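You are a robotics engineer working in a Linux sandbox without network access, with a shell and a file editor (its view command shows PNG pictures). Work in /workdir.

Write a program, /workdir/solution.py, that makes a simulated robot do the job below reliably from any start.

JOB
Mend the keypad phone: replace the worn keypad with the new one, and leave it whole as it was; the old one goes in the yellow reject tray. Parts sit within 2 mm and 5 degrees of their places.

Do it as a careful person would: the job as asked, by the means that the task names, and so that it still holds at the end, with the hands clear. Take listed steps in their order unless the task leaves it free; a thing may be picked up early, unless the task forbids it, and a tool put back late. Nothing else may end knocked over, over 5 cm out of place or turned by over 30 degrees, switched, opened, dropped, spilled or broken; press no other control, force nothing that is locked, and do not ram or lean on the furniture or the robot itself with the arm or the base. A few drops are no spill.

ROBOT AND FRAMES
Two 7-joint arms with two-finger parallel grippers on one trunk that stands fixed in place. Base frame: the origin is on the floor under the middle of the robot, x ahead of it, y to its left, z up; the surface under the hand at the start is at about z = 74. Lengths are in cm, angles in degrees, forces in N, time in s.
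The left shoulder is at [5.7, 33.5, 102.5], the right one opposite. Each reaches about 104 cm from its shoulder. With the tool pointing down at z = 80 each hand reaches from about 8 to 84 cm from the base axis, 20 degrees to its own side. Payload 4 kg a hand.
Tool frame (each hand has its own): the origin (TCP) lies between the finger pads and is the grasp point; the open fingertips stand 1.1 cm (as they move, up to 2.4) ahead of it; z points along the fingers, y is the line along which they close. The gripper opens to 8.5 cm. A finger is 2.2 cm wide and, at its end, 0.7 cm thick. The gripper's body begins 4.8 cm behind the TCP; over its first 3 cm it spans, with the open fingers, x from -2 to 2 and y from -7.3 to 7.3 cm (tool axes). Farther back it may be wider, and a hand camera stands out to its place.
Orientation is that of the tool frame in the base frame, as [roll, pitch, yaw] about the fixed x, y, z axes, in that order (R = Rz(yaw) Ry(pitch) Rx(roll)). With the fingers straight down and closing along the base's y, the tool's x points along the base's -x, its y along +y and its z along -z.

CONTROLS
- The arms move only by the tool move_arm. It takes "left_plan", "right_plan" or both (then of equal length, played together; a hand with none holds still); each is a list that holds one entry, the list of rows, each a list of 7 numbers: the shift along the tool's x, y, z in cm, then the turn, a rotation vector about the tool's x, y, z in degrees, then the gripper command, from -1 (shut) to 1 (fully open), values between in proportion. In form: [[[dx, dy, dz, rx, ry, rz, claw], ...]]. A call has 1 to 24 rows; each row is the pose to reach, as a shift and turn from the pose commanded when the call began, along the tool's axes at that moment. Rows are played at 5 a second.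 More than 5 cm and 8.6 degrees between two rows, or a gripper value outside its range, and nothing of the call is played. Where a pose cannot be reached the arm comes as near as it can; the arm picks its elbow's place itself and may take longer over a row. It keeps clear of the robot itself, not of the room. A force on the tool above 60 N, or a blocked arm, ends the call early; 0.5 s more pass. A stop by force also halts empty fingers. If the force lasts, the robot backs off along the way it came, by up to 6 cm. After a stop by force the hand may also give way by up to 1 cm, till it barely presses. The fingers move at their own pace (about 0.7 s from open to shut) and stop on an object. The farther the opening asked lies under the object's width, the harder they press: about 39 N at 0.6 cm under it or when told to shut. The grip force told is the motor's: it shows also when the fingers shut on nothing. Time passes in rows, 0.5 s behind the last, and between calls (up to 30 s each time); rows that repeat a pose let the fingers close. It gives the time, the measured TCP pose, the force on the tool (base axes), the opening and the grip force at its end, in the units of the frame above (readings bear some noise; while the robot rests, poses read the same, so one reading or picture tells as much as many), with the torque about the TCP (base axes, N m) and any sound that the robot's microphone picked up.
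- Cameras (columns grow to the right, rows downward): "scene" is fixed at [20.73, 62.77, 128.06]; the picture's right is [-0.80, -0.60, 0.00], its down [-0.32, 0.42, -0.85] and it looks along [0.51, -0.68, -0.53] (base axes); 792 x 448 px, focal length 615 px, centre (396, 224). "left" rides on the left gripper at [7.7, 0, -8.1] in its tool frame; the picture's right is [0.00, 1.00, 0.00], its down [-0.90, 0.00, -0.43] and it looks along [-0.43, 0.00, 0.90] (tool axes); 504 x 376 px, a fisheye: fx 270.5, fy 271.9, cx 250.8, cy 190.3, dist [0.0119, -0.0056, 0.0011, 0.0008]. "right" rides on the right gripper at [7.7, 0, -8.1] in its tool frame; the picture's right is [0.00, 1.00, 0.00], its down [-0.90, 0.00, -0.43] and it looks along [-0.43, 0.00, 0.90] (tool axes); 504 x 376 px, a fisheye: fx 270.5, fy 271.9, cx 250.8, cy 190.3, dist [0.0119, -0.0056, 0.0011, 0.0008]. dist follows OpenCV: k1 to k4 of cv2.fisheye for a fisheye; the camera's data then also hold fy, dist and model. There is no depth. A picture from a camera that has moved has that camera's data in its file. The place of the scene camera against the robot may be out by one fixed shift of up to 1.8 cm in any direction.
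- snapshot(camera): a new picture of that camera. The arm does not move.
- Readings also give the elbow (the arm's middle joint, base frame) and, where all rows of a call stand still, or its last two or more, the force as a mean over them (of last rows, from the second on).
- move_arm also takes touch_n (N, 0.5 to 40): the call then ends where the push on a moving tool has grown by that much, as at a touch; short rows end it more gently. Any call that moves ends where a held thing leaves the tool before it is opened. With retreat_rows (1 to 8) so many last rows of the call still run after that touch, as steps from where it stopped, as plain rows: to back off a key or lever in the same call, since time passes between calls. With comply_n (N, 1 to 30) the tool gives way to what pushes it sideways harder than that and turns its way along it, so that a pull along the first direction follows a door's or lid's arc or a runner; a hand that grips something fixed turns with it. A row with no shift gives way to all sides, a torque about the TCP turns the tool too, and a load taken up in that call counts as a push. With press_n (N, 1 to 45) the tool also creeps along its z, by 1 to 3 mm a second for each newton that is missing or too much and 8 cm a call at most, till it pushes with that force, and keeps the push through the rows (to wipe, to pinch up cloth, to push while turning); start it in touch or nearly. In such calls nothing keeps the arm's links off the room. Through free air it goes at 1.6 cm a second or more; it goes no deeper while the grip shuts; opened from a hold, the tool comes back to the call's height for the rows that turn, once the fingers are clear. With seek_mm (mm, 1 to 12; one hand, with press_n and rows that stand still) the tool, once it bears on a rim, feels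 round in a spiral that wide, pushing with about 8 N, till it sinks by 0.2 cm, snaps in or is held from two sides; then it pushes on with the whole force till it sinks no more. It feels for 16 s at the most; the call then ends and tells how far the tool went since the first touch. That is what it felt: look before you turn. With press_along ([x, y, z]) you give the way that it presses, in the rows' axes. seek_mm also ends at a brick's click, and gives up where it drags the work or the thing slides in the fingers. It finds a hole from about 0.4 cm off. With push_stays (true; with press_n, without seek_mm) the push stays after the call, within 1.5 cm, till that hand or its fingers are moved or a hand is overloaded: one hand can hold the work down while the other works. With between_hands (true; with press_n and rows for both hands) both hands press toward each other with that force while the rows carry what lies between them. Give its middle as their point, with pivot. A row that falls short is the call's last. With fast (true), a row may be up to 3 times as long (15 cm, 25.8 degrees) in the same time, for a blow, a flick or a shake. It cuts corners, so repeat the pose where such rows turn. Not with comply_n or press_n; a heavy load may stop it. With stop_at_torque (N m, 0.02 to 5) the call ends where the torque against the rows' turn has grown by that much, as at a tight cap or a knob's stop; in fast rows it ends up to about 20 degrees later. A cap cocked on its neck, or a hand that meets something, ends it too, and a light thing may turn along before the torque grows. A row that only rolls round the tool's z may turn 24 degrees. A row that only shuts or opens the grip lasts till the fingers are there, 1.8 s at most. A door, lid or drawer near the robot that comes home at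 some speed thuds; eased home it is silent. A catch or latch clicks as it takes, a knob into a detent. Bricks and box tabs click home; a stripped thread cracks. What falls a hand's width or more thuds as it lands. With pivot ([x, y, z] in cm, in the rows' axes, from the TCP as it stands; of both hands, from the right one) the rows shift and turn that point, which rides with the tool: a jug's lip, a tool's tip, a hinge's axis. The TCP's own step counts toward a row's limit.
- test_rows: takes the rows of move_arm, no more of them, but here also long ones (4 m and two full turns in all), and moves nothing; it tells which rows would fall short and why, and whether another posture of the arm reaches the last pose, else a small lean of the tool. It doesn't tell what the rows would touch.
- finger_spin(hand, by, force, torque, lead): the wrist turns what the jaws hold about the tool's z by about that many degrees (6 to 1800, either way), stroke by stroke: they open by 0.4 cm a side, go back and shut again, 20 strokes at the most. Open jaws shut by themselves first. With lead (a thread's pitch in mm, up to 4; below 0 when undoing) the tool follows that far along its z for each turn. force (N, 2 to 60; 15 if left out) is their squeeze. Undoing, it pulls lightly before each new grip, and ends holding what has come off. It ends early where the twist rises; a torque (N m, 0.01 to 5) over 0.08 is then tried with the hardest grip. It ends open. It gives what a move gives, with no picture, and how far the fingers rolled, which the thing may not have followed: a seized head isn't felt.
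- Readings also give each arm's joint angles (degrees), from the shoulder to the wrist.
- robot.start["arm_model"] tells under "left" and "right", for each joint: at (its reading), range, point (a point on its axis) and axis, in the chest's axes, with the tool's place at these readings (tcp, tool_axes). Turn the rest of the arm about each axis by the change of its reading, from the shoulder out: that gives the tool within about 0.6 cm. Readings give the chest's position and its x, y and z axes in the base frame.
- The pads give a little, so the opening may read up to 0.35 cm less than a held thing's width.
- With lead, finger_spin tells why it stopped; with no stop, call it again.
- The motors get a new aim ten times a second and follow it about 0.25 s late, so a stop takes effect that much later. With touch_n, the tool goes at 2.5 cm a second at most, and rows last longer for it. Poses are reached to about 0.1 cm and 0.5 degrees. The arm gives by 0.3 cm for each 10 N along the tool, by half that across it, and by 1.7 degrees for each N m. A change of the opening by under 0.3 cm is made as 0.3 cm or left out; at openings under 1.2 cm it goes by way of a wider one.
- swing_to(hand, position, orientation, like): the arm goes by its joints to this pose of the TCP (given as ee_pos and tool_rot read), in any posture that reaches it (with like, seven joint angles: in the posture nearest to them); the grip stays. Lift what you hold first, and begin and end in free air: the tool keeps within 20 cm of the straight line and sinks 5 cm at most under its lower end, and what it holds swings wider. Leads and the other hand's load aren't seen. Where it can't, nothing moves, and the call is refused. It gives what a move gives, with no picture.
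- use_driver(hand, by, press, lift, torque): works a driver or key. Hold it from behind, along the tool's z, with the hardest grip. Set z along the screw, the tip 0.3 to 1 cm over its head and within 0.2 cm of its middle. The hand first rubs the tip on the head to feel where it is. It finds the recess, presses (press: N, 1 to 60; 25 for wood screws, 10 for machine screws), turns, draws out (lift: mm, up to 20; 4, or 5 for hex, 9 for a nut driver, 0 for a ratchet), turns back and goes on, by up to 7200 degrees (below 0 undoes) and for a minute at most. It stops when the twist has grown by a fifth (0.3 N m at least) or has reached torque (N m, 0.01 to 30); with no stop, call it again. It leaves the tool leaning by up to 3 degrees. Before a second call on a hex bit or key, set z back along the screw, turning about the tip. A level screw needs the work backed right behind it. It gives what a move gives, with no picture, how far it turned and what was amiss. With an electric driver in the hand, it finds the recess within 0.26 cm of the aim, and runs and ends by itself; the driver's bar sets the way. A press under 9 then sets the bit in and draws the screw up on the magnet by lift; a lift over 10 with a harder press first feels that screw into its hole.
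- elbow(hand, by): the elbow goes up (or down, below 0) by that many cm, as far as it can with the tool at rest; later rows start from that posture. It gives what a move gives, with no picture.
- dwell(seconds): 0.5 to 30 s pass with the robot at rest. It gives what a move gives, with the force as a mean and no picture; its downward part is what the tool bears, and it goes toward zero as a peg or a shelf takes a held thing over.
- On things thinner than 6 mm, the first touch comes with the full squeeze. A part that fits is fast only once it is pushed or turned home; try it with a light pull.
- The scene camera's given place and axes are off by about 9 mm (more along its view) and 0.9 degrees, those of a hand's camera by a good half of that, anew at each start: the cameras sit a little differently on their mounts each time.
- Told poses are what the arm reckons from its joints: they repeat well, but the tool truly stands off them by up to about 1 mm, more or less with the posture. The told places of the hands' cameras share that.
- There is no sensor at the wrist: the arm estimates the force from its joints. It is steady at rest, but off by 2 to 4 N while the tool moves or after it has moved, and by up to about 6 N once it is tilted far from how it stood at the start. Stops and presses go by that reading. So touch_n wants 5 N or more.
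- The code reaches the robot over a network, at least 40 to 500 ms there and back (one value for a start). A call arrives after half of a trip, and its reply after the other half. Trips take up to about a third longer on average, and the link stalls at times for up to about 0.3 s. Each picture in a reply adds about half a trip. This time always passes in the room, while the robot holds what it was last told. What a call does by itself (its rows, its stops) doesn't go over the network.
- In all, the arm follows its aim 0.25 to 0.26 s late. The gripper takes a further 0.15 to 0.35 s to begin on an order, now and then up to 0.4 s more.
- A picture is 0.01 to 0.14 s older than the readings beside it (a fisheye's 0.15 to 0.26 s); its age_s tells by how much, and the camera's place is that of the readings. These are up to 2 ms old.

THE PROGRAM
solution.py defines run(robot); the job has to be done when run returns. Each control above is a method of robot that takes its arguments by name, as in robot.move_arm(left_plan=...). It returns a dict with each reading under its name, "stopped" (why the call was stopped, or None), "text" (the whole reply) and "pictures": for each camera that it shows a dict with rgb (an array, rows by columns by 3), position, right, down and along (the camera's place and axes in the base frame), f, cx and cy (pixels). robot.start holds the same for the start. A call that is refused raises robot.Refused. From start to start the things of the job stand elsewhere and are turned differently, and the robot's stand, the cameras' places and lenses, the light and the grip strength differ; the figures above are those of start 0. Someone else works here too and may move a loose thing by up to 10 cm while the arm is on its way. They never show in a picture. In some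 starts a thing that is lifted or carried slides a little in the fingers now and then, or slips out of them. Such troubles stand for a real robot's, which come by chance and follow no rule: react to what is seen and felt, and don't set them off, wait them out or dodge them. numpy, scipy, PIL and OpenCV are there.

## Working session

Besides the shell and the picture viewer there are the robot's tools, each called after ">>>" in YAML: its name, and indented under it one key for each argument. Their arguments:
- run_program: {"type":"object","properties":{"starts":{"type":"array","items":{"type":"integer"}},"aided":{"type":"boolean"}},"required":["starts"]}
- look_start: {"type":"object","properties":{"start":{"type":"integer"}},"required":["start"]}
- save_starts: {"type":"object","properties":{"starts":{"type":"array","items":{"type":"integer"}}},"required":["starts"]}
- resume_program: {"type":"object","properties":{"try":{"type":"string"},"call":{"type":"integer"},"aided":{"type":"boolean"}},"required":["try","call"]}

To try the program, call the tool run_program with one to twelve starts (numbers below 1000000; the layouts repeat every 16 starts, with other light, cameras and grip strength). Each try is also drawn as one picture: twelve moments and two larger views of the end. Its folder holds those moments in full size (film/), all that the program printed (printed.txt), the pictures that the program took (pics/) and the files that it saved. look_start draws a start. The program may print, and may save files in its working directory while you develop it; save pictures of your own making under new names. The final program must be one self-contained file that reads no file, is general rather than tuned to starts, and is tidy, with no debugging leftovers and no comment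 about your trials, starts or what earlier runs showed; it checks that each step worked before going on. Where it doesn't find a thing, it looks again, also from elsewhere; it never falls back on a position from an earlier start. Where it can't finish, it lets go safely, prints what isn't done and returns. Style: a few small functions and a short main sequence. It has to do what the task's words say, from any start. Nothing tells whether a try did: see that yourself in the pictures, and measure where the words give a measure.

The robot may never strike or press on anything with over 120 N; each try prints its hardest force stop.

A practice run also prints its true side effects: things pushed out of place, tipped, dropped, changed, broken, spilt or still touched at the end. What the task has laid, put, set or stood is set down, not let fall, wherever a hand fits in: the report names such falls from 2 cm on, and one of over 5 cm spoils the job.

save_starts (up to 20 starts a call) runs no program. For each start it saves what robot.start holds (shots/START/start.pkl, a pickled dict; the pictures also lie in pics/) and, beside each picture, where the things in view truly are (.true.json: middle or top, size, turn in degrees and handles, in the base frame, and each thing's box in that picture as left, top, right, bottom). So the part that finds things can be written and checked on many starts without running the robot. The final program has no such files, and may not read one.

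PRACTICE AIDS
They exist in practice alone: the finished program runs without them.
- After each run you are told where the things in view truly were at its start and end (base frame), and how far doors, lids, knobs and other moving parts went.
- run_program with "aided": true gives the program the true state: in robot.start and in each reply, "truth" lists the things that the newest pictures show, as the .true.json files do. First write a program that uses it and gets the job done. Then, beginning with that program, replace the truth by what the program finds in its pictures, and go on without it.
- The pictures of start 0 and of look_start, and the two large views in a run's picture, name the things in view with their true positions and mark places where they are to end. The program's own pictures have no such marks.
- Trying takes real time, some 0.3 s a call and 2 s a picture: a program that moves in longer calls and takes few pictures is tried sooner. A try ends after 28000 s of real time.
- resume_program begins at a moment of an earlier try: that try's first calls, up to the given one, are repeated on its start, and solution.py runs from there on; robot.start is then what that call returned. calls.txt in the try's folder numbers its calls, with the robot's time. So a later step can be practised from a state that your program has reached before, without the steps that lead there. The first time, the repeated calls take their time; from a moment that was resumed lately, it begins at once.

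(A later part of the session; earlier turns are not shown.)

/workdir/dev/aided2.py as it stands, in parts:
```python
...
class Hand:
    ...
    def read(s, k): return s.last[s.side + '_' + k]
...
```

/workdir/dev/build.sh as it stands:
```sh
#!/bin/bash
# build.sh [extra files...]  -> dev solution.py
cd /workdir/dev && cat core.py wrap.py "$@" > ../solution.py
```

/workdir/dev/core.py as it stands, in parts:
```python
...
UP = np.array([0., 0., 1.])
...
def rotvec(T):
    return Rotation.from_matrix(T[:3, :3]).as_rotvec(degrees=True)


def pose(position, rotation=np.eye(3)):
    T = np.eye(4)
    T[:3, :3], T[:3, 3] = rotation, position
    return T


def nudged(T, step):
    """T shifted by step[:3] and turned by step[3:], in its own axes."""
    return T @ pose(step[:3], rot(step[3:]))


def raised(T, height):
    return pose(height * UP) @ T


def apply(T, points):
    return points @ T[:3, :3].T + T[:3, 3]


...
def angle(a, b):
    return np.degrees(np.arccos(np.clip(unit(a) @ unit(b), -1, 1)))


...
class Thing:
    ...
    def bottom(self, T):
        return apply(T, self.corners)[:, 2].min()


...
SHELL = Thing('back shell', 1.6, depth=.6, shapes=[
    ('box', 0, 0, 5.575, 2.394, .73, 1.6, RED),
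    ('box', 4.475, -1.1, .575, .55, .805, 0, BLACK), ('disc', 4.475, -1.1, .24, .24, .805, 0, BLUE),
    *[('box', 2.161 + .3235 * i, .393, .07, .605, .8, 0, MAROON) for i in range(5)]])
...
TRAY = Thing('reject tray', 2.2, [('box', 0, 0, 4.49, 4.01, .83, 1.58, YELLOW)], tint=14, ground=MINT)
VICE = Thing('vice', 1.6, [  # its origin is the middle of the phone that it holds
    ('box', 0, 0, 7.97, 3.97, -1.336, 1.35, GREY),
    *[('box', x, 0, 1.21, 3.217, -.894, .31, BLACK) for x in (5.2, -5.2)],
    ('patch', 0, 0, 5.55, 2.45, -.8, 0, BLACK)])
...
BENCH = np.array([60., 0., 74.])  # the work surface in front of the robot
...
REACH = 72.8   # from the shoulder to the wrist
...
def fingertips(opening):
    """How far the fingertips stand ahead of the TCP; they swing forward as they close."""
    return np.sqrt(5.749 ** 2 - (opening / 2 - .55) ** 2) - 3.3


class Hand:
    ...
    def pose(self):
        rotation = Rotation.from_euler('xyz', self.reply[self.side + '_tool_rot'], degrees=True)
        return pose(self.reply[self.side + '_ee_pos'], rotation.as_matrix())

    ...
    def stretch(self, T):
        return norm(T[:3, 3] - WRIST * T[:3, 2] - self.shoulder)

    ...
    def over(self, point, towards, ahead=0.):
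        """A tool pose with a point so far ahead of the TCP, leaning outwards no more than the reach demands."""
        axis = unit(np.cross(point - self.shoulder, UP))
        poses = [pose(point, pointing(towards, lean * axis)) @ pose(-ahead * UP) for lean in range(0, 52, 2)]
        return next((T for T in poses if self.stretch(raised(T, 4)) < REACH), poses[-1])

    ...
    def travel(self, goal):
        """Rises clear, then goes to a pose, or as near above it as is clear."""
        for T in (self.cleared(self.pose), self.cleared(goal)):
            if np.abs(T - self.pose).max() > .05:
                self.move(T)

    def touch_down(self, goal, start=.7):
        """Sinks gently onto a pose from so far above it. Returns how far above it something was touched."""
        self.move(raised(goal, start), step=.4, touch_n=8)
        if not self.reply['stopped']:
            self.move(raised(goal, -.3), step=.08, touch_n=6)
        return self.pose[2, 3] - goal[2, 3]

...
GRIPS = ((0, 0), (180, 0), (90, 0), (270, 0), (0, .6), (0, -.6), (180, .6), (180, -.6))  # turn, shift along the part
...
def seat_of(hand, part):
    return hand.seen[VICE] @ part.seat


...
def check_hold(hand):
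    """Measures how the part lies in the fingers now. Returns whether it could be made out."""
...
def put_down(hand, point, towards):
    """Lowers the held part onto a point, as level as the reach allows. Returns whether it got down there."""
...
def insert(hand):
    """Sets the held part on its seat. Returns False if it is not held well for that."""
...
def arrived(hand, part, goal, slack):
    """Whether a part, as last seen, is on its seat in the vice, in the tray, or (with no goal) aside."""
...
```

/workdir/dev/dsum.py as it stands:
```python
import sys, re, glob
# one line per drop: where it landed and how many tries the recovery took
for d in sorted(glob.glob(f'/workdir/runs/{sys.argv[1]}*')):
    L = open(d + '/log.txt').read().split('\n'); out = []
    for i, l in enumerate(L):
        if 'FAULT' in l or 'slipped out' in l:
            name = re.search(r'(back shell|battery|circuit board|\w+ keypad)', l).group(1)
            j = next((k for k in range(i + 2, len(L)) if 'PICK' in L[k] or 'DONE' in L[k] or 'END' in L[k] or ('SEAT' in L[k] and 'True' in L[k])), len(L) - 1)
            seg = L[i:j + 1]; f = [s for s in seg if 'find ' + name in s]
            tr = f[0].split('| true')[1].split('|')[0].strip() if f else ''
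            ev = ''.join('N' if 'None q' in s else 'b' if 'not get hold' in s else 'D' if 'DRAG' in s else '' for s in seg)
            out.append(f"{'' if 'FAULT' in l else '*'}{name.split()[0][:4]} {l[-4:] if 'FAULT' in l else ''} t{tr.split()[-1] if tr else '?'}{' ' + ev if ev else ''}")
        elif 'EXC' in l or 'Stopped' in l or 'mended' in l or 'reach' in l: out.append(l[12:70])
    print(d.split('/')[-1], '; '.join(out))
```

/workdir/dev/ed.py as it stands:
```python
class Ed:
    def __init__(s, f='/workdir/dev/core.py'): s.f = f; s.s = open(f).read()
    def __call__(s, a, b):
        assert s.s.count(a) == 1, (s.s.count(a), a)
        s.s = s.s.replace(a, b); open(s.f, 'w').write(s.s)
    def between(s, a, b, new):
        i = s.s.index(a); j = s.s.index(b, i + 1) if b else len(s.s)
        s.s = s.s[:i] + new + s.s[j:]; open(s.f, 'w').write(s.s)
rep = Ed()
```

```bash
cd /workdir; cp dev/core.py dev/core_v27.py; ls runs | tail -15; python3 dev/dsum.py 027; d=$(ls -d runs/027*58*); grep -n "touch_down\|PRINT\|hold\|PICK" $d/log.txt | tail -30
```

```text
026_start49
026_start50
026_start53
026_start55
026_start59
027_start48
027_start49
027_start50
027_start53
027_start54
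027_start55
027_start56
027_start58
027_start59
027_start63
027_start48 batt rest t27; *circ  t0; worn move t0; worn move t25 bbbbbbbb; worn move t29 bb; worn move t25; new rest t23; new move t5; circ rest t21 N; batt move t5; PRINT The phone is mended.
027_start49 back rest t27 N; batt rest t32;   !! ['right hand out of reach, approached as far as the a;   !! ['right hand out of reach, approached as far as the a;   !! ['right hand out of reach, approached as far as the a;   !! ['right hand out of reach, approached as far as the a;   !! ['right hand out of reach, approached as far as the a; worn rest t45; worn rest t35 b; worn rest t35; worn rest t43 NNNb; new rest t41 Nb; new move t32 NN; new move t36 N; new rest t21; circ move t24 N; batt move t29 N; batt move t25 N; batt rest t0 N; back rest t21; PRINT The phone is mended.
027_start50 batt rest t0; worn move t30; worn move t35; worn move t28; worn rest t56 NNNbNN;    !! ['right hand out of reach, approached as far as the ;    !! ['right hand out of reach, approached as far as the ;    !! ['right hand out of reach, approached as far as the ;    !! ['right hand out of reach, approached as far as the ;    !! ['right hand out of reach, approached as far as the ; new move t21; circ move t0; batt rest t0; batt move t26 N; batt move t27 N; back rest t20; PRINT The phone is mended.
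027_start53 back rest t26; *batt  t4; batt rest t172 NNNNNNN; RINT Stopped: the battery is nowhere to be seen. Not put i
027_start54 batt move t0; worn move t0; worn move t30; worn rest t35; worn move t35 b; new move t19; new rest t23; new rest t16; batt rest t29; batt rest t31 NNb; batt rest t29; back rest t23; PRINT The phone is mended.
027_start55 batt move t27; worn move t0; worn move t28; worn rest t27; worn rest t33; new rest t23; new rest t26; new move t16; batt rest t35; batt move t6; PRINT The phone is mended.
027_start56 batt move t13; circ rest t22; worn rest t50; worn move t20; worn rest t46 Nb; worn move t60 NN;    !! ['right hand out of reach, approached as far as the ;    !! ['right hand out of reach, approached as far as the ;    !! ['right hand out of reach, approached as far as the ;    !! ['right hand out of reach, approached as far as the ;    !! ['right hand out of reach, approached as far as the ; new rest t23; new rest t23; new move t15; circ rest t22; batt rest t29; batt move t28 N; batt move t27 N; back move t2; PRINT The phone is mended.
027_start58 back rest t25; batt rest t26; circ move t18; PRINT Stopped: there is no room to put the circuit board d
027_start59 back rest t25; batt rest t31 b;   !! ['left hand out of reach, approached as far as the ar;   !! ['left hand out of reach, approached as far as the ar;   !! ['left hand out of reach, approached as far as the ar;   !! ['left hand out of reach, approached as far as the ar;   !! ['left hand out of reach, approached as far as the ar; circ move t17; PRINT Stopped: there is no room to put the circuit board d
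027_start63 batt move t28; worn rest t42; worn move t16 bb; worn move t29; worn move t0; new rest t44 N; new rest t40 bbbbbbbbb; new rest t31; new move t5; PRINT Stopped: the new keypad does not get there. Not put 
9:  59.2 #23    touch_down gap 0.87 xy err [-0.01 -0.  ] [-0.3, 0.3, 2.7] lean 0 stretch 68.1 stopped
16:  85.5 #35 PICK back shell w 4.8 hold [0.05 0.   1.57] [-0.5 -0.2  0. ] stretch 67.9
18:  90.6 #38 PRINT Starting over: induced.
21: 112.2 #46 PICK back shell w 4.8 hold [-0.03  0.    1.59] [-0.17 24.41 -0.08] stretch 64.3
23: 116.7 #50    hold back shell True [-0.08 -0.06  0.08] [-0.15  0.37 -0.66] w 4.8
24: 123.3 #52    touch_down gap -0.05 xy err [ 0.04 -0.04] [0.4, 0.0, 3.3] lean 20 stretch 58.2 free
31: 141.0 #63 PICK battery w 3.39 hold [0.01 0.   2.06] [-0.4   0.2  -0.23] stretch 67.6
33: 144.2 #64 PRINT Starting over: induced.
37: 161.2 #74 PICK battery w 3.39 hold [0.04 0.   2.05] [-0.13 26.36  0.33] stretch 62.8
39: 165.6 #78    hold battery True [-0.14 -0.02 -0.07] [-0.   -0.   -1.22] w 3.39
40: 171.7 #80    touch_down gap -0.02 xy err [-0.02 -0.06] [1.2, 1.3, 4.8] lean 20 stretch 73.8 free
47: 191.1 #91 PICK circuit board w 4.0 hold [0.03 0.   1.79] [-0.   -0.2   0.13] stretch 68.2
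49: 195.2 #93 PRINT Starting over: induced.
53: 220.1 #103 PICK circuit board w 4.0 hold [-0.01  0.    1.8 ] [-0.15 18.2  -0.08] stretch 62.1
55: 224.5 #108    hold circuit board True [-0.03 -0.05  0.07] [-0.    0.   -0.06] w 4.0
56: 230.0 #110    touch_down gap 0.47 xy err [ 0.05 -0.02] [1.2, -1.3, -0.1] lean 18 stretch 63.6 stopped
58: 232.9 #113    hold circuit board True [ 0.01 -0.    0.01] [-0.    0.01 -0.01] w 4.0
59: 237.8 #115    touch_down gap 0.48 xy err [ 0.03 -0.09] [-1.4, -1.2, 0.6] lean 18 stretch 49.2 stopped
61: 240.9 #118    hold circuit board True [0. 0. 0.] [-0.    0.01 -0.02] w 4.0
62: 245.7 #120    touch_down gap 0.49 xy err [0.02 0.  ] [0.7, -0.5, 3.4] lean 18 stretch 58.7 stopped
64: 250.2 #123    hold circuit board True [-0.01 -0.   -0.01] [-0.  0. -0.] w 4.0
65: 255.5 #125    touch_down gap 0.48 xy err [-0.03 -0.05] [0.4, -0.1, 1.4] lean 18 stretch 55.2 stopped
67: 258.4 #128    hold circuit board True [0.01 0.   0.02] [-0.    0.   -0.09] w 4.0
68: 263.4 #130    touch_down gap 0.50 xy err [0.06 0.03] [0.7, -1.1, 1.7] lean 18 stretch 44.1 stopped
69: 263.4 #130 PRINT Stopped: there is no room to put the circuit board down. Not put in place: worn keypad, new keypad, circuit board, battery, back shell
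70: 266.3 #132    touch_down gap 0.45 xy err [ 0.04 -0.01] [1.9, 0.6, 0.4] lean 18 stretch 44.0 stopped
```

```bash
cd /workdir; d=$(ls -d runs/027*63*); tail -75 $d/log.txt | cut -c1-200
```

```text
 439.9 #198 PRINT Starting over: induced.
 445.0 #200    find vice [70.49 11.56 77.63] yaw -90.1 tilt 0.0 q 0.94 | true [70.5, 10.3, 75.7] -90.0 0 | pic 47
 448.9 #202    find new keypad [70.44 20.73 75.91] yaw 2.2 tilt 40.3 q 0.99 | true [70.4, 20.7, 75.9] 2.0 40 | pic 48
 457.8 #204    find new keypad [70.46 20.74 75.93] yaw 2.2 tilt 40.3 q 1.00 | true [70.4, 20.7, 75.9] 2.0 40 | pic 49
 466.6 #207 PRINT Starting over: the fingers did not get hold of the new keypad.
 474.1 #211    find vice [70.5  11.53 77.63] yaw -90.1 tilt 0.0 q 0.97 | true [70.5, 10.3, 75.7] -90.0 0 | pic 50
 478.1 #213    find new keypad [70.45 20.75 75.93] yaw 2.1 tilt 40.3 q 1.00 | true [70.4, 20.7, 75.9] 2.0 40 | pic 51
 485.5 #216 PRINT Starting over: the fingers did not get hold of the new keypad.
 490.9 #219    find vice [70.48 11.51 77.63] yaw -90.1 tilt 0.0 q 0.97 | true [70.5, 10.3, 75.7] -90.0 0 | pic 52
 494.9 #221    find new keypad [70.45 20.64 76.05] yaw 0.2 tilt 40.3 q 0.95 | true [70.4, 20.6, 75.9] 0.0 41 | pic 53
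 503.6 #224 PRINT Starting over: the fingers did not get hold of the new keypad.
 511.1 #228    find vice [70.5  11.55 77.63] yaw -90.1 tilt 0.0 q 0.98 | true [70.5, 10.3, 75.7] -90.0 0 | pic 54
 515.0 #230    find new keypad [70.4  20.61 75.92] yaw -0.0 tilt 41.3 q 1.00 | true [70.4, 20.6, 75.9] 0.0 41 | pic 55
 522.5 #233 PRINT Starting over: the fingers did not get hold of the new keypad.
 527.9 #236    find vice [70.51 11.54 77.63] yaw -90.1 tilt 0.0 q 0.94 | true [70.5, 10.3, 75.7] -90.0 0 | pic 56
 531.9 #238    find new keypad [70.39 20.62 75.92] yaw -0.1 tilt 41.3 q 1.00 | true [70.4, 20.6, 75.9] 0.0 41 | pic 57
 539.9 #241 PRINT Starting over: the fingers did not get hold of the new keypad.
 545.3 #244    find vice [70.5  11.53 77.63] yaw -90.1 tilt 0.0 q 0.94 | true [70.5, 10.3, 75.7] -90.0 0 | pic 58
 549.2 #246    find new keypad [70.37 20.47 76.  ] yaw -0.1 tilt 44.5 q 1.00 | true [70.4, 20.5, 76.0] 0.0 44 | pic 59
 558.0 #249 PRINT Starting over: the fingers did not get hold of the new keypad.
 565.5 #253    find vice [70.51 11.55 77.63] yaw -90.1 tilt 0.0 q 0.94 | true [70.5, 10.3, 75.7] -90.0 0 | pic 60
 569.4 #255    find new keypad [70.41 20.45 75.99] yaw -0.1 tilt 44.5 q 1.00 | true [70.4, 20.5, 76.0] 0.0 44 | pic 61
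 577.1 #258 PRINT Starting over: the fingers did not get hold of the new keypad.
 582.6 #261    find vice [70.5  11.53 77.63] yaw -90.1 tilt 0.0 q 0.99 | true [70.5, 10.3, 75.7] -90.0 0 | pic 62
 586.5 #263    find new keypad [70.41 20.11 76.27] yaw -0.2 tilt 54.3 q 0.99 | true [70.4, 20.1, 76.2] 0.0 54 | pic 63
 594.1 #266 PRINT Starting over: the fingers did not get hold of the new keypad.
 599.9 #269    find vice [70.53 11.55 77.63] yaw -90.0 tilt 0.0 q 0.98 | true [70.5, 10.3, 75.7] -90.0 0 | pic 64
 603.8 #271    find new keypad [70.42 20.1  76.27] yaw -0.2 tilt 54.3 q 0.96 | true [70.4, 20.1, 76.2] 0.0 55 | pic 65
 611.6 #274 PRINT Starting over: the fingers did not get hold of the new keypad.
 617.2 #277    find vice [70.5  11.53 77.63] yaw -90.1 tilt 0.0 q 0.99 | true [70.5, 10.3, 75.7] -90.0 0 | pic 66
 621.1 #279    find new keypad [70.43 19.97 76.38] yaw -0.2 tilt 62.3 q 0.99 | true [70.4, 20.0, 76.4] 0.0 62 | pic 67
 631.9 #283    grip 3.6 -> 4.39 30.4 [0.7, 1.2, 3.6] z 78.63
 633.7 #284 PICK new keypad w 4.39 hold [-0.02  0.    2.26] [-48.54 -48.28  80.41] stretch 66.4
 637.6 #287    track new keypad [43.46 19.61 80.25] yaw -0.4 tilt 42.2 q 0.85 | true [43.5, 19.6, 80.2] 0.0 42 | pic 68
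 637.6 #287    hold new keypad True [ 0.02 -0.01  0.03] [-0.    0.   -0.13] w 4.39
 644.1 #289    touch_down gap -0.27 xy err [-0.01 -0.04] [-0.1, 1.4, -0.4] lean 20 stretch 45.1 free
 645.8 #290    grip 5.19 -> 5.2 0.0 [-0.7, 1.3, -1.4] z 77.47
 645.8 #290    release at [43.46 18.73 77.47]
 653.8 #294    find vice [70.48 11.48 77.63] yaw -90.1 tilt 0.0 q 0.92 | true [70.5, 10.3, 75.7] -90.0 0 | pic 69
 657.7 #296    find new keypad [43.43 18.81 74.34] yaw -0.3 tilt 0.0 q 0.98 | true [43.4, 18.8, 74.4] 0.0 0 | pic 70
 667.0 #300    grip 3.0 -> 3.85 31.2 [-0.3, 2.6, 0.5] z 76.43
 668.8 #301 PICK new keypad w 3.85 hold [-0.    0.    2.09] [ 0.1  -0.   -0.07] stretch 40.3
 670.0 #302 FAULT drop new keypad in rest
 670.0 #302 PRINT Starting over: induced.
 678.0 #305    find vice [70.53 11.55 77.63] yaw -90.1 tilt 0.0 q 0.85 | true [70.5, 10.3, 75.7] -90.0 0 | pic 71
 681.8 #307    find new keypad [66.47 15.13 76.72] yaw 13.1 tilt 31.1 q 1.00 | true [66.5, 15.1, 76.9] 13.0 31 | pic 72
 695.2 #311    grip 3.0 -> 3.85 31.4 [-1.6, 0.3, -0.1] z 78.87
 697.1 #312 PICK new keypad w 3.85 hold [-0.03  0.    2.29] [-0.05 10.57  0.19] stretch 51.8
 698.1 #313 FAULT drop new keypad in move
 698.1 #313 PRINT Starting over: induced.
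 703.8 #315    find vice [70.49 11.58 77.63] yaw -90.1 tilt 0.0 q 0.95 | true [70.5, 10.3, 75.7] -90.0 0 | pic 73
 707.9 #317    find new keypad [70.37 14.35 77.34] yaw 10.0 tilt 5.0 q 0.97 | true [70.4, 14.3, 77.3] 10.0 5 | pic 74
 710.5 #319    find new keypad [70.35 14.36 77.33] yaw 10.0 tilt 5.0 q 1.00 | true [70.4, 14.3, 77.3] 10.0 5 | pic 75
 710.5 #319 SEAT new keypad False [ 0.1  -0.14  0.51] [ 2.79  4.9  99.98]
 718.3 #323    grip 3.0 -> 4.0 28.2 [-0.9, -1.6, 3.3] z 79.65
 720.1 #324 PICK new keypad w 4.0 hold [-0.02  0.    2.34] [ 0.27 -1.12 -0.31] stretch 68.7
 725.8 #328    track new keypad [70.46 14.77 78.85] yaw -94.0 tilt 6.6 q 0.88 | true [70.5, 14.5, 79.1] -94.0 5 | pic 76
 725.8 #328    hold new keypad True [-0.34 -0.01 -0.23] [-4.42  5.   -4.  ] w 4.0
 732.8 #331    touch_down gap -0.00 xy err [ 0.   -0.04] [-2.1, 2.2, 3.3] lean 7 stretch 64.1 free
 734.9 #332    grip 4.8 -> 4.84 0.1 [-1.0, 1.6, -1.3] z 79.41
 734.9 #332    release at [70.33 14.33 79.41]
 737.6 #335    find vice [70.51 11.56 77.63] yaw -90.1 tilt 0.0 q 0.99 | true [70.5, 10.3, 75.7] -90.0 0 | pic 77
 739.4 #337    find new keypad [70.5  14.24 77.01] yaw -89.6 tilt 5.2 q 0.99 | true [70.5, 14.2, 77.0] -90.0 5 | pic 78
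 739.4 #337 SEAT new keypad False [ 0.19 -0.02  0.19] [ 0.17 -5.19  0.47]
 747.6 #341    grip 3.0 -> 3.85 30.6 [-0.2, 1.7, -0.2] z 79.20
 749.5 #342 PICK new keypad w 3.85 hold [-0.04  0.    2.19] [ 0.16  5.39 -0.36] stretch 67.6
 751.5 #345    track new keypad [70.52 14.46 79.08] yaw -90.8 tilt 0.3 q 0.92 | true [70.5, 14.4, 79.1] -91.0 0 | pic 79
 751.5 #345    hold new keypad True [ 0.01 -0.   -0.01] [-0.   -0.   -0.75] w 3.85
 757.8 #348    touch_down gap 0.19 xy err [ 0.01 -0.01] [-1.5, 0.9, 1.3] lean 5 stretch 68.4 stopped
 759.4 #349    grip 4.65 -> 4.63 0.1 [-1.6, 0.3, 0.6] z 79.18
 759.4 #349    release at [70.53 14.1  79.18]
 759.4 #349 PRINT Stopped: the new keypad does not get there. Not put in place: new keypad, circuit board, battery, back shell
 763.3 #352 joints left [ -66.2   22.5 -100.3   14.2  -20.1   36.9 -161.7] [ 38.4  90.8  63.8 114.2  64.  102.2 142.9]
 763.3 #352 joints right [ -65.8   42.  -103.2   86.2   41.7   91.8  143. ] [-65.2  47.3 -99.8  98.2  46.3 101.9 148. ]
 763.3 #352 END cpu 138 pics 80
```

```bash
cd /workdir/dev && cat > /tmp/p.py <<'EOF'
import sys; sys.path.insert(0, '/workdir/dev')
from ed import rep
rep('''    return np.sqrt(5.749 ** 2 - (opening / 2 - .55) ** 2) - 3.3

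''', '''    return np.sqrt(5.749 ** 2 - (opening / 2 - .55) ** 2) - 3.3


def lowest_fingertip(tool, opening):
    corners = list(product((1.1, -1.1), (opening / 2, -opening / 2), [fingertips(opening) - .05]))
    return apply(tool, np.array(corners))[:, 2].min()

''')
rep('''    return apply(hand.pose, np.array([[x, 0, fingertips(0) - .05] for x in (1.1, -1.1)]))[:, 2].min()
''', '''    return lowest_fingertip(hand.pose, 0)
''')
rep('''    def cleared(self, T):
''', '''    def lowest(self, T):
        """The height of the lowest point of the fingers and the held part, with the tool at T."""
        return min(self.part.bottom(T @ self.hold), lowest_fingertip(T, self.span))

    def cleared(self, T):
''')
rep.between('GRIPS = (', '\n\n\ndef seat_of', '''GRIPS = list(product((0, .55, -.55), (0, 180, 90, 270)))  # shift as a share of the part's half length, and turn
SPOTS = ((-15, 16), (-15, -16), (-15, 0), (-27, 8), (-27, -8), (-15, 27), (-27, 22))  # for parking, from the phone''')
rep('''    for rank, (turn, shift) in enumerate(GRIPS):
        width = 2 * part.half[0 if turn % 180 else 1]
        frame = nudged(place, [shift * part.half[0], 0, 0, 0, 0, turn])
''', '''    for rank, (shift, turn) in enumerate(GRIPS):
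        length, width = 2 * (part.half[::-1] if turn % 180 else part.half)
        frame = nudged(place, [0, 0, 0, 0, 0, turn]) @ pose([shift * length / 2, 0, 0])
''')
rep('''    if hand.pose[2, 3] - tool[2, 3] < .35:
''', '''    if hand.pose[2, 3] - tool[2, 3] < .35 + .7 * norm(hand.seen[part][:2, 2]):
''')
rep.between('def put_down', '\n\n\ndef carry_out', '''def put_down(hand, point, towards):
    """Lowers the held part onto a point, as flat as the reach allows. Returns whether it got down there."""
    def resting(lean):
        tool = nudged(hand.over(point, towards), [0, 0, 0, 0, lean, 0])
        return pose(point - [*(tool @ hand.hold)[:2, 3], hand.lowest(tool)]) @ tool

    def best():
        return min(map(resting, range(-20, 21, 2)),
                   key=lambda tool: (tool @ hand.hold)[2, 3] + max(0, hand.stretch(raised(tool, 4)) - REACH))

    hand.travel(best())
    check_hold(hand)
    return hand.touch_down(best()) < .4''')
rep.between('def arrived', '\n\n\ndef let_go', '''def arrived(hand, part, goal, attempt):
    """Whether a part, as last seen, is on its seat in the vice, in the tray, or (with no goal) aside."""
    place = hand.seen[part]
    if goal is VICE:
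        error, slack = inv(seat_of(hand, part)) @ place, .01 * attempt
        proud = (apply(error, part.corners) - part.corners)[:, 2].max()
        return (proud < (.32 if part is SHELL else .16) + slack
                and norm(error[:2, 3]) < .2 + slack and norm(rotvec(error)) < 3)
    if goal is TRAY:
        x, y, _ = (inv(hand.seen[TRAY]) @ place)[:3, 3]
        return (abs(x) < 3 and abs(y) < 2.5 and part.bottom(place) < hand.seen[TRAY][2, 3]
                and angle(place[:3, 2], UP) < 10 + 5 * attempt)
    clear_of_vice = abs((inv(hand.seen[VICE]) @ place)[1, 3]) > 11
    return clear_of_vice and part.bottom(place) < BENCH[2] + 1 and angle(place[:3, 2], UP) < 10''')
rep('''        hand.touch_down(raised(hand.pose, BENCH[2] - hand.part.bottom(hand.pose @ hand.hold)))
''', '''        hand.touch_down(raised(hand.pose, BENCH[2] - hand.lowest(hand.pose)))
''')
rep('for attempt in range(16):', 'for attempt in range(20):')
rep('if arrived(hand, part, goal, .01 * attempt):', 'if arrived(hand, part, goal, attempt):')
EOF
python3 /tmp/p.py && ./build.sh drop.py && awk 'length > 120 {print FILENAME": "FNR": "length}' core.py; python3 -m pyflakes core.py 2>/dev/null; python3 -c "import ast; ast.parse(open('/workdir/solution.py').read())"
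```

```text
(no output)
```

>>> run_program:
  starts: [48,49,50,55,56,58,59,63]
  aided: true

```text
start 48: the program ran to its end; ended at 810 s after 244 calls; force stops 0; side effects: none; picture: runs/028_start48/film.png
truly, at the start (base frame, cm): new keypad middle [59.5, 26.5, 75.7], turned -90.0 degrees; front shell middle [60.5, 11.5, 77.0], turned -90.0 degrees; back shell middle [60.5, 11.5, 77.6], turned -90.0 degrees; tray top [69.0, -7.5, 75.0], turned -90.0 degrees; phone vice middle [60.5, 10.3, 75.7], turned -90.0 degrees; green job board middle [63.5, 11.5, 74.6], turned -90.0 degrees; yellow reject tray middle [69.0, -7.5, 75.7], turned -90.0 degrees
truly, at the end (base frame, cm): new keypad middle [51.7, 15.7, 74.9], turned 160.0 degrees; circuit board middle [45.5, 11.5, 74.4], turned 0.0 degrees; slim battery middle [45.6, -4.4, 74.3], turned 0.0 degrees; front shell middle [60.5, 11.5, 77.0], turned -90.0 degrees; back shell middle [45.5, 27.5, 74.8], turned 0.0 degrees; worn keypad middle [68.6, -7.3, 75.4], turned -32.0 degrees; tray top [69.0, -7.5, 75.0], turned -90.0 degrees; phone vice middle [60.5, 10.3, 75.7], turned -90.0 degrees; green job board middle [63.5, 11.5, 74.6], turned -90.0 degrees
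Stopped: the new keypad cannot be made out from close by. Not put in place: new keypad, circuit board, battery, back shell

start 49: the program ran to its end; ended at 1180 s after 536 calls; force stops 0; side effects: none; picture: runs/028_start49/film.png
truly, at the start (base frame, cm): new keypad middle [69.5, 11.5, 75.7], turned -90.0 degrees; front shell middle [70.5, -3.5, 77.0], turned -90.0 degrees; back shell middle [70.5, -3.5, 77.6], turned -90.0 degrees; tray top [79.0, -22.5, 75.0], turned -90.0 degrees
truly, at the end (base frame, cm): new keypad middle [70.5, -0.5, 76.8], turned -89.0 degrees; front shell middle [70.5, -3.4, 77.0], turned -90.0 degrees; back shell middle [70.5, -3.4, 77.6], turned -90.0 degrees; worn keypad middle [80.4, -22.3, 75.4], turned 5.0 degrees; tray top [79.2, -22.4, 75.0], turned -91.0 degrees; yellow reject tray middle [79.2, -22.4, 75.7], turned -91.0 degrees; phone vice middle [70.5, -4.6, 75.7], turned -90.0 degrees; green job board middle [73.5, -3.4, 74.6], turned -90.0 degrees; keypad leaflet middle [95.9, 0.1, 87.3], turned -90.0 degrees; microfibre cloth middle [48.3, 61.2, 75.8], its own corners [[45.5, 64.6, 74.1], [41.1, 54.6, 74.1], [46.4, 54.8, 74.1], [59.2, 68.7, 74.1]], 35% lying open
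The phone is mended.

start 50: the program ran to its end; ended at 756 s after 345 calls; force stops 0; side effects: none; picture: runs/028_start50/film.png
truly, at the start (base frame, cm): new keypad middle [59.5, 11.5, 75.7], turned -90.0 degrees; front shell middle [60.5, -3.5, 77.0], turned -90.0 degrees; back shell middle [60.5, -3.5, 77.6], turned -90.0 degrees; tray top [69.0, -22.5, 75.0], turned -90.0 degrees; phone vice middle [60.5, -4.7, 75.7], turned -90.0 degrees; yellow reject tray middle [69.0, -22.5, 75.7], turned -90.0 degrees; green job board middle [63.5, -3.5, 74.6], turned -90.0 degrees
truly, at the end (base frame, cm): new keypad middle [60.6, -0.6, 76.8], turned -90.0 degrees; front shell middle [60.5, -3.5, 77.0], turned -90.0 degrees; back shell middle [60.5, -3.5, 77.6], turned -90.0 degrees; worn keypad middle [68.2, -22.6, 75.4], turned 10.0 degrees; tray top [69.0, -22.5, 75.0], turned -90.0 degrees; yellow reject tray middle [69.0, -22.5, 75.7], turned -90.0 degrees; phone vice middle [60.5, -4.7, 75.7], turned -90.0 degrees; green job board middle [63.5, -3.5, 74.6], turned -90.0 degrees; keypad leaflet middle [88.7, -2.4, 87.3], turned -89.0 degrees
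The phone is mended.

start 55: the program ran to its end; ended at 746 s after 385 calls; force stops 0; side effects: none; picture: runs/028_start55/film.png
truly, at the start (base frame, cm): new keypad middle [64.5, 21.5, 75.7], turned -90.0 degrees; front shell middle [65.5, 6.5, 77.0], turned -90.0 degrees; back shell middle [65.5, 6.5, 77.6], turned -90.0 degrees; tray top [74.0, -12.5, 75.0], turned -90.0 degrees; phone vice middle [65.5, 5.3, 75.7], turned -90.0 degrees; green job board middle [68.5, 6.5, 74.6], turned -90.0 degrees
truly, at the end (base frame, cm): front shell middle [65.5, 6.5, 77.0], turned -90.0 degrees; back shell middle [65.5, 6.5, 77.6], turned -90.0 degrees; worn keypad middle [73.8, -11.8, 75.4], turned -38.0 degrees; tray top [73.6, -12.0, 75.0], turned -94.0 degrees; yellow reject tray middle [73.6, -12.0, 75.7], turned -94.0 degrees; keypad leaflet middle [92.9, 0.3, 87.3], turned -95.0 degrees; phone vice middle [65.5, 5.3, 75.7], turned -90.0 degrees; green job board middle [68.5, 6.5, 74.6], turned -90.0 degrees
The phone is mended.

start 56: the program ran to its end; ended at 805 s after 388 calls; force stops 0; side effects: none; picture: runs/028_start56/film.png
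truly, at the start (base frame, cm): new keypad middle [64.5, 6.5, 75.7], turned -90.0 degrees; front shell middle [65.5, -8.5, 77.0], turned -90.0 degrees; back shell middle [65.5, -8.5, 77.6], turned -90.0 degrees; tray top [74.0, -27.5, 75.0], turned -90.0 degrees; phone vice middle [65.5, -9.7, 75.7], turned -90.0 degrees; yellow reject tray middle [74.0, -27.5, 75.7], turned -90.0 degrees
truly, at the end (base frame, cm): new keypad middle [65.6, -5.6, 76.8], turned -90.0 degrees; front shell middle [65.5, -8.5, 77.0], turned -90.0 degrees; back shell middle [65.5, -8.5, 77.6], turned -90.0 degrees; worn keypad middle [72.8, -27.7, 75.4], turned -1.0 degrees; tray top [74.0, -27.5, 75.0], turned -90.0 degrees; yellow reject tray middle [74.0, -27.5, 75.7], turned -90.0 degrees; phone vice middle [65.5, -9.7, 75.7], turned -90.0 degrees; green job board middle [68.5, -8.5, 74.6], turned -90.0 degrees; keypad leaflet middle [93.4, -7.9, 87.3], turned -89.0 degrees; microfibre cloth middle [43.3, 56.2, 75.8], its own corners [[40.5, 59.6, 74.1], [36.1, 49.6, 74.1], [41.4, 49.8, 74.1], [54.2, 63.7, 74.1]], 35% lying open
The phone is mended.

start 58: the program ran to its end; ended at 1069 s after 500 calls; force stops 0; side effects: none; picture: runs/028_start58/film.png
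truly, at the start (base frame, cm): new keypad middle [64.5, 16.5, 75.7], turned -90.0 degrees; front shell middle [65.5, 1.5, 77.0], turned -90.0 degrees; back shell middle [65.5, 1.5, 77.6], turned -90.0 degrees; tray top [74.0, -17.5, 75.0], turned -90.0 degrees; phone vice middle [65.5, 0.3, 75.7], turned -90.0 degrees; green job board middle [68.5, 1.5, 74.6], turned -90.0 degrees; yellow reject tray middle [74.0, -17.5, 75.7], turned -90.0 degrees
truly, at the end (base frame, cm): front shell middle [65.5, 1.5, 77.0], turned -90.0 degrees; back shell middle [65.5, 1.5, 77.6], turned -90.0 degrees; worn keypad middle [73.9, -17.3, 75.4], turned -38.0 degrees; tray top [73.7, -17.4, 75.0], turned -90.0 degrees; yellow reject tray middle [73.7, -17.4, 75.7], turned -90.0 degrees; phone vice middle [65.5, 0.3, 75.7], turned -90.0 degrees; green job board middle [68.5, 1.5, 74.6], turned -90.0 degrees; keypad leaflet middle [92.7, 10.7, 87.3], turned -85.0 degrees
The phone is mended.

start 59: the program ran to its end; ended at 732 s after 295 calls; force stops 0; side effects: none; picture: runs/028_start59/film.png
truly, at the start (base frame, cm): new keypad middle [69.5, 21.5, 75.7], turned -90.0 degrees; front shell middle [70.5, 6.5, 77.0], turned -90.0 degrees; back shell middle [70.5, 6.5, 77.6], turned -90.0 degrees; tray top [79.0, -12.5, 75.0], turned -90.0 degrees; yellow reject tray middle [79.0, -12.5, 75.7], turned -90.0 degrees; phone vice middle [70.5, 5.3, 75.7], turned -90.0 degrees; green job board middle [73.5, 6.5, 74.6], turned -90.0 degrees
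truly, at the end (base frame, cm): new keypad middle [69.5, 21.5, 75.7], turned -90.0 degrees; circuit board middle [55.6, 6.5, 74.4], turned 0.0 degrees; slim battery middle [55.7, -9.6, 74.3], turned -1.0 degrees; front shell middle [70.5, 6.5, 77.0], turned -90.0 degrees; back shell middle [55.7, 22.4, 74.8], turned 0.0 degrees; worn keypad middle [76.6, -7.3, 76.5], turned -90.0 degrees; tray top [79.0, -12.5, 75.0], turned -90.0 degrees; yellow reject tray middle [79.0, -12.5, 75.7], turned -90.0 degrees; phone vice middle [70.5, 5.3, 75.7], turned -90.0 degrees; green job board middle [73.5, 6.5, 74.6], turned -90.0 degrees; keypad leaflet middle [96.5, 0.7, 87.3], turned -91.0 degrees
Stopped: the worn keypad does not get there. Not put in place: worn keypad, new keypad, circuit board, battery, back shell

start 63: the program ran to its end; ended at 462 s after 173 calls; force stops 0; side effects: none; picture: runs/028_start63/film.png
truly, at the start (base frame, cm): new keypad middle [69.5, 26.5, 75.7], turned -90.0 degrees; front shell middle [70.5, 11.5, 77.0], turned -90.0 degrees; back shell middle [70.5, 11.5, 77.6], turned -90.0 degrees; tray top [79.0, -7.5, 75.0], turned -90.0 degrees
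truly, at the end (base frame, cm): new keypad middle [69.5, 26.5, 75.7], turned -90.0 degrees; circuit board middle [55.5, 11.5, 74.4], turned 0.0 degrees; slim battery middle [55.7, -4.4, 74.3], turned -1.0 degrees; front shell middle [70.5, 11.5, 77.0], turned -90.0 degrees; back shell middle [55.5, 27.6, 74.8], turned 0.0 degrees; worn keypad middle [73.8, -7.0, 76.4], turned -9.0 degrees; tray top [76.0, -7.9, 75.0], turned -92.0 degrees; phone vice middle [70.5, 10.3, 75.7], turned -90.0 degrees
Stopped: the worn keypad is nowhere to be seen. Not put in place: worn keypad, new keypad, circuit board, battery, back shell
```

```bash
cd /workdir; python3 dev/dsum.py 028; for s in 48 59 63; do echo "=== $s"; grep -v "find vice\|find reject" runs/028_start$s/log.txt | tail -32 | cut -c1-170; done
```

```text
028_start48 batt rest t28; worn move t0; worn move t0; new move t12; new move t13; new rest t170 NNNNNNNNNNNNNNNNNNNNNNN; PRINT Stopped: the new keypad cannot be made out from clos
028_start49 back rest t28 N; batt rest t27; *circ  t0; worn rest t42; worn rest t31; worn rest t44 N; worn rest t48 NNN; new rest t33 N; new move t21; new move t7; new rest t18; circ move t21 N; batt move t29 N; batt move t27 N; batt rest t0; back rest t21; PRINT The phone is mended.
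028_start50 batt rest t32; worn move t0; worn move t0; new move t16; new rest t23; new move t16; circ move t0; batt rest t32; batt move t0; batt move t29 N; back rest t21; PRINT The phone is mended.
028_start55 batt move t30; worn move t0; worn move t30 bb; new rest t27; new rest t21; batt move t29 N; batt move t29 N; batt move t25 N; back move t26; worn move t25; PRINT The phone is mended.
028_start56 batt move t10; circ rest t22; worn rest t54; worn move t31; worn move t0; new move t39 N; new rest t48; *new  t9; new rest t17; circ move t21 N; batt move t25 N; batt move t3; back move t23 N; PRINT The phone is mended.
028_start58 back rest t23; batt rest t28; circ move t20; worn rest t31; worn move t25 bb; new rest t47 NN; new move t0 N; new move t17 bb; new rest t48 N; circ rest t19; batt rest t35 NN; batt move t27 N; batt rest t26; PRINT The phone is mended.
028_start59 back rest t25; batt rest t32; circ move t22; worn rest t14; worn rest t51 bbbbbbbbbbbbbbbbbb; PRINT Stopped: the worn keypad does not get there. Not put
028_start63 batt move t35 N; worn rest t47; worn move t30; worn move tNone NNNNNNN; PRINT Stopped: the worn keypad is nowhere to be seen. Not 
=== 48
 414.2 #175    find new keypad None q 0.53 | true [51.7, 15.7, 74.9] 160.0 170 | pic 42
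 428.8 #178    find new keypad None q 0.85 | true [51.7, 15.7, 74.9] 160.0 170 | pic 43
 443.7 #180    find new keypad None q 0.84 | true [51.7, 15.7, 74.9] 160.0 170 | pic 44
 457.7 #182    find new keypad None q 0.58 | true [51.7, 15.7, 74.9] 160.0 170 | pic 45
 472.9 #184    find new keypad None q 0.68 | true [51.7, 15.7, 74.9] 160.0 170 | pic 46
 491.3 #187    find new keypad None q 0.75 | true [51.7, 15.7, 74.9] 160.0 170 | pic 47
 511.7 #190    find new keypad [51.77 15.57 74.48] yaw 158.5 tilt 22.0 q 0.68 | true [51.7, 15.7, 74.9] 160.0 170 | pic 48
 526.7 #192    find new keypad None q 0.47 | true [51.7, 15.7, 74.9] 160.0 170 | pic 49
 539.1 #194    find new keypad None q 0.85 | true [51.7, 15.7, 74.9] 160.0 170 | pic 50
 552.4 #196    find new keypad [52.21 15.61 74.19] yaw 162.2 tilt 0.0 q 0.66 | true [51.7, 15.7, 74.9] 160.0 170 | pic 51
 566.2 #198    find new keypad None q 0.58 | true [51.7, 15.7, 74.9] 160.0 170 | pic 52
 577.6 #201    find new keypad [51.81 15.62 74.6 ] yaw 161.2 tilt 0.0 q 0.69 | true [51.7, 15.7, 74.9] 160.0 170 | pic 53
 591.0 #203    find new keypad None q 0.60 | true [51.7, 15.7, 74.9] 160.0 170 | pic 54
 600.9 #205    find new keypad None q 0.73 | true [51.7, 15.7, 74.9] 160.0 170 | pic 55
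 617.9 #208    find new keypad None q 0.80 | true [51.7, 15.7, 74.9] 160.0 170 | pic 56
 637.0 #211    find new keypad [51.6  15.58 74.75] yaw 158.7 tilt 22.0 q 0.67 | true [51.7, 15.7, 74.9] 160.0 170 | pic 57
 652.1 #213    find new keypad None q 0.51 | true [51.7, 15.7, 74.9] 160.0 170 | pic 58
 663.4 #215    find new keypad None q 0.80 | true [51.7, 15.7, 74.9] 160.0 170 | pic 59
 682.5 #218    find new keypad None q 0.72 | true [51.7, 15.7, 74.9] 160.0 170 | pic 60
 694.1 #220    find new keypad None q 0.80 | true [51.7, 15.7, 74.9] 160.0 170 | pic 61
 707.2 #222    find new keypad [51.97 16.01 74.18] yaw 158.5 tilt 13.4 q 0.82 | true [51.7, 15.7, 74.9] 160.0 170 | pic 62
 721.8 #224    find new keypad None q 0.55 | true [51.7, 15.7, 74.9] 160.0 170 | pic 63
 733.8 #226    find new keypad None q 0.74 | true [51.7, 15.7, 74.9] 160.0 170 | pic 64
 746.2 #228    find new keypad None q 0.83 | true [51.7, 15.7, 74.9] 160.0 170 | pic 65
 759.5 #230    find new keypad None q 0.81 | true [51.7, 15.7, 74.9] 160.0 170 | pic 66
 771.8 #232    find new keypad [51.72 15.63 74.67] yaw 162.0 tilt 0.0 q 0.63 | true [51.7, 15.7, 74.9] 160.0 170 | pic 67
 786.1 #234    find new keypad None q 0.62 | true [51.7, 15.7, 74.9] 160.0 170 | pic 68
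 797.4 #236    find new keypad [51.85 15.64 74.41] yaw 157.9 tilt 9.6 q 0.67 | true [51.7, 15.7, 74.9] 160.0 170 | pic 69
 797.4 #236 PRINT Stopped: the new keypad cannot be made out from close by. Not put in place: new keypad, circuit board, battery, back shell
 810.2 #238 joints left [ -65.7   26.4 -100.9   21.2  -20.8   32.9 -156.6] [ 29.3  76.2  50.9 114.7  61.7  92.5 142.1]
 810.2 #238 joints right [ -66.    42.2 -103.8   86.2   41.7   91.9  142.6] [ -65.5   47.5 -100.3   98.3   46.3  102.   147.5]
 810.2 #238 END cpu 345 pics 70
=== 59
 460.6 #193    find worn keypad [76.47 -7.27 76.27] yaw -90.2 tilt 52.2 q 0.82 | true [76.6, -7.2, 76.4] -90.0 52 | pic 42
 478.6 #197    grip 3.6 -> 3.56 0.0 [-0.2, -0.1, -3.5] z 78.25
 480.1 #198    grip 5.1 -> 5.08 0.2 [-0.3, -1.9, -1.6] z 78.30
 480.1 #198 PRINT Starting over: the fingers did not get hold of the worn keypad.
 488.7 #204    find worn keypad [76.54 -7.25 76.31] yaw -90.3 tilt 52.2 q 0.74 | true [76.6, -7.2, 76.4] -90.0 52 | pic 44
 505.2 #208    grip 3.6 -> 3.6 0.1 [-1.5, -0.5, -4.0] z 78.30
 506.8 #209    grip 5.1 -> 5.08 0.1 [-1.8, -1.4, -2.5] z 78.37
 506.8 #209 PRINT Starting over: the fingers did not get hold of the worn keypad.
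 514.2 #214    find worn keypad [76.57 -7.18 76.33] yaw -89.0 tilt 52.2 q 0.75 | true [76.6, -7.2, 76.4] -90.0 53 | pic 46
 527.8 #216 PRINT Starting over: the fingers did not get hold of the worn keypad.
 535.1 #221    find worn keypad [76.57 -7.17 76.16] yaw -89.9 tilt 52.2 q 0.72 | true [76.6, -7.2, 76.4] -90.0 53 | pic 48
 550.9 #224 PRINT Starting over: the fingers did not get hold of the worn keypad.
 558.4 #229    find worn keypad [76.59 -7.14 76.25] yaw -88.5 tilt 52.2 q 0.72 | true [76.6, -7.2, 76.5] -90.0 53 | pic 50
 574.1 #232 PRINT Starting over: the fingers did not get hold of the worn keypad.
 581.6 #237    find worn keypad [76.53 -7.2  76.35] yaw -89.1 tilt 52.2 q 0.73 | true [76.6, -7.2, 76.5] -90.0 53 | pic 52
 595.2 #239 PRINT Starting over: the fingers did not get hold of the worn keypad.
 602.7 #244    find worn keypad [76.62 -7.16 76.24] yaw -90.6 tilt 53.1 q 0.68 | true [76.6, -7.2, 76.5] -90.0 53 | pic 54
 617.2 #247 PRINT Starting over: the fingers did not get hold of the worn keypad.
 624.8 #252    find worn keypad [76.63 -7.16 76.28] yaw -89.9 tilt 53.1 q 0.73 | true [76.6, -7.3, 76.5] -90.0 53 | pic 56
 639.7 #255 PRINT Starting over: the fingers did not get hold of the worn keypad.
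 648.4 #261    find worn keypad [76.6  -7.19 76.32] yaw -90.3 tilt 53.1 q 0.71 | true [76.6, -7.3, 76.5] -90.0 53 | pic 58
 661.7 #263 PRINT Starting over: the fingers did not get hold of the worn keypad.
 670.5 #269    find worn keypad [76.52 -7.21 76.19] yaw -89.9 tilt 53.1 q 0.67 | true [76.6, -7.3, 76.5] -90.0 53 | pic 60
 685.3 #272 PRINT Starting over: the fingers did not get hold of the worn keypad.
 692.9 #277    find worn keypad [76.59 -7.2  76.19] yaw -89.6 tilt 53.1 q 0.72 | true [76.6, -7.3, 76.5] -90.0 53 | pic 62
 707.4 #280 PRINT Starting over: the fingers did not get hold of the worn keypad.
 714.9 #285    find worn keypad [76.61 -7.2  76.19] yaw -89.5 tilt 53.1 q 0.69 | true [76.6, -7.3, 76.5] -90.0 54 | pic 64
 728.3 #287 PRINT Starting over: the fingers did not get hold of the worn keypad.
 728.3 #287 PRINT Stopped: the worn keypad does not get there. Not put in place: worn keypad, new keypad, circuit board, battery, back shell
 731.8 #290 joints left [ -66.    14.2 -100.3   19.1  -22.5   53.3 -137.1] [ 30.8  94.3 -13.3  98.4  65.4  99.3 174.3]
 731.8 #290 joints right [ -65.9   42.1 -103.4   86.1   41.5   91.7  142.8] [ -65.3   47.4 -100.    98.2   46.2  101.9  147.9]
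 731.8 #290 END cpu 229 pics 65
=== 63
 253.8 #105    find worn keypad [70.46 14.5  76.74] yaw -90.0 tilt 0.0 q 0.98 | true [70.5, 14.4, 76.8] -90.0 0 | pic 24
 263.4 #110    grip 3.0 -> 3.85 30.6 [0.8, 1.9, 2.7] z 79.09
 265.2 #111 PICK worn keypad w 3.85 hold [0.04 0.   2.35] [-0.1   0.2   0.09] stretch 67.4
 269.5 #113 FAULT drop worn keypad out rest
 269.5 #113 PRINT Starting over: induced.
 281.4 #118    find worn keypad [75.11 14.41 76.47] yaw -0.2 tilt 50.0 q 0.98 | true [75.1, 14.4, 76.3] 0.0 47 | pic 26
 296.1 #122    grip 3.0 -> 3.85 30.7 [0.2, -0.1, 3.0] z 78.68
 298.0 #123 PICK worn keypad w 3.85 hold [-0.01  0.    2.21] [ -0.11 -49.8    0.47] stretch 72.1
 302.4 #127    track reject tray [78.98 -7.49 76.08] yaw -90.0 tilt 0.0 q 0.77 | true [79.0, -7.5, 75.7] -90.0 0 | pic 27
 302.4 #127 FAULT drop worn keypad tray move
 302.4 #127 PRINT Starting over: induced.
 313.2 #132    find worn keypad [76.76 -5.43 76.33] yaw -6.8 tilt 31.0 q 0.96 | true [76.8, -5.4, 76.4] -7.0 30 | pic 29
 316.4 #134    find worn keypad [76.76 -5.42 76.34] yaw -6.9 tilt 31.0 q 0.96 | true [76.8, -5.4, 76.4] -7.0 30 | pic 30
 329.1 #138    grip 3.0 -> 4.11 31.1 [-0.7, 1.9, 1.0] z 78.67
 330.9 #139 PICK worn keypad w 4.11 hold [-0.01  0.    2.43] [ -0.18 -46.77  -0.16] stretch 71.6
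 336.0 #144    track reject tray [76.82 -7.74 74.16] yaw -119.0 tilt 0.0 q 0.49 | true [75.8, -8.4, 79.4] -119.0 5 | pic 31
 338.2 #146    track worn keypad [77.19 -7.96 79.46] yaw -29.5 tilt 16.3 q 0.71 | true [77.1, -8.1, 79.6] -30.0 7 | pic 32
 338.2 #146    hold worn keypad True [ 0.47 -0.05  0.  ] [16.19 -5.25  0.58] w 4.11
 341.3 #147    touch_down gap 2.37 xy err [ 0.25 -0.07] [-0.8, 1.4, 1.4] lean 38 stretch 60.6 stopped
 344.6 #149 FAULT drop worn keypad tray move
 344.6 #149 PRINT Starting over: induced.
 358.3 #153    find worn keypad None q 0.28 | true None | pic 34
 372.8 #156    find worn keypad None q 0.12 | true None | pic 35
 386.4 #158    find worn keypad None q 0.15 | true [73.8, -7.0, 76.4] -9.0 29 | pic 36
 401.2 #160    find worn keypad None q 0.11 | true [73.8, -7.0, 76.4] -9.0 29 | pic 37
 415.2 #162    find worn keypad None q 0.31 | true [73.8, -7.0, 76.4] -9.0 29 | pic 38
 429.6 #164    find worn keypad None q 0.24 | true None | pic 39
 447.8 #167    find worn keypad None q 0.28 | true [73.8, -7.0, 76.4] -9.0 29 | pic 40
 447.8 #167 PRINT Stopped: the worn keypad is nowhere to be seen. Not put in place: worn keypad, new keypad, circuit board, battery, back shell
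 462.0 #169 joints left [ -66.1   13.2 -114.6   15.8  -20.1   32.8 -155.3] [ 38.4  81.6  63.8 127.2  87.7 103.5 142.8]
 462.0 #169 joints right [ -65.9   42.1 -103.6   86.3   41.7   91.8  143. ] [ -65.4   47.3 -100.1   98.3   46.3  101.9  148. ]
 462.0 #169 END cpu 153 pics 41
```

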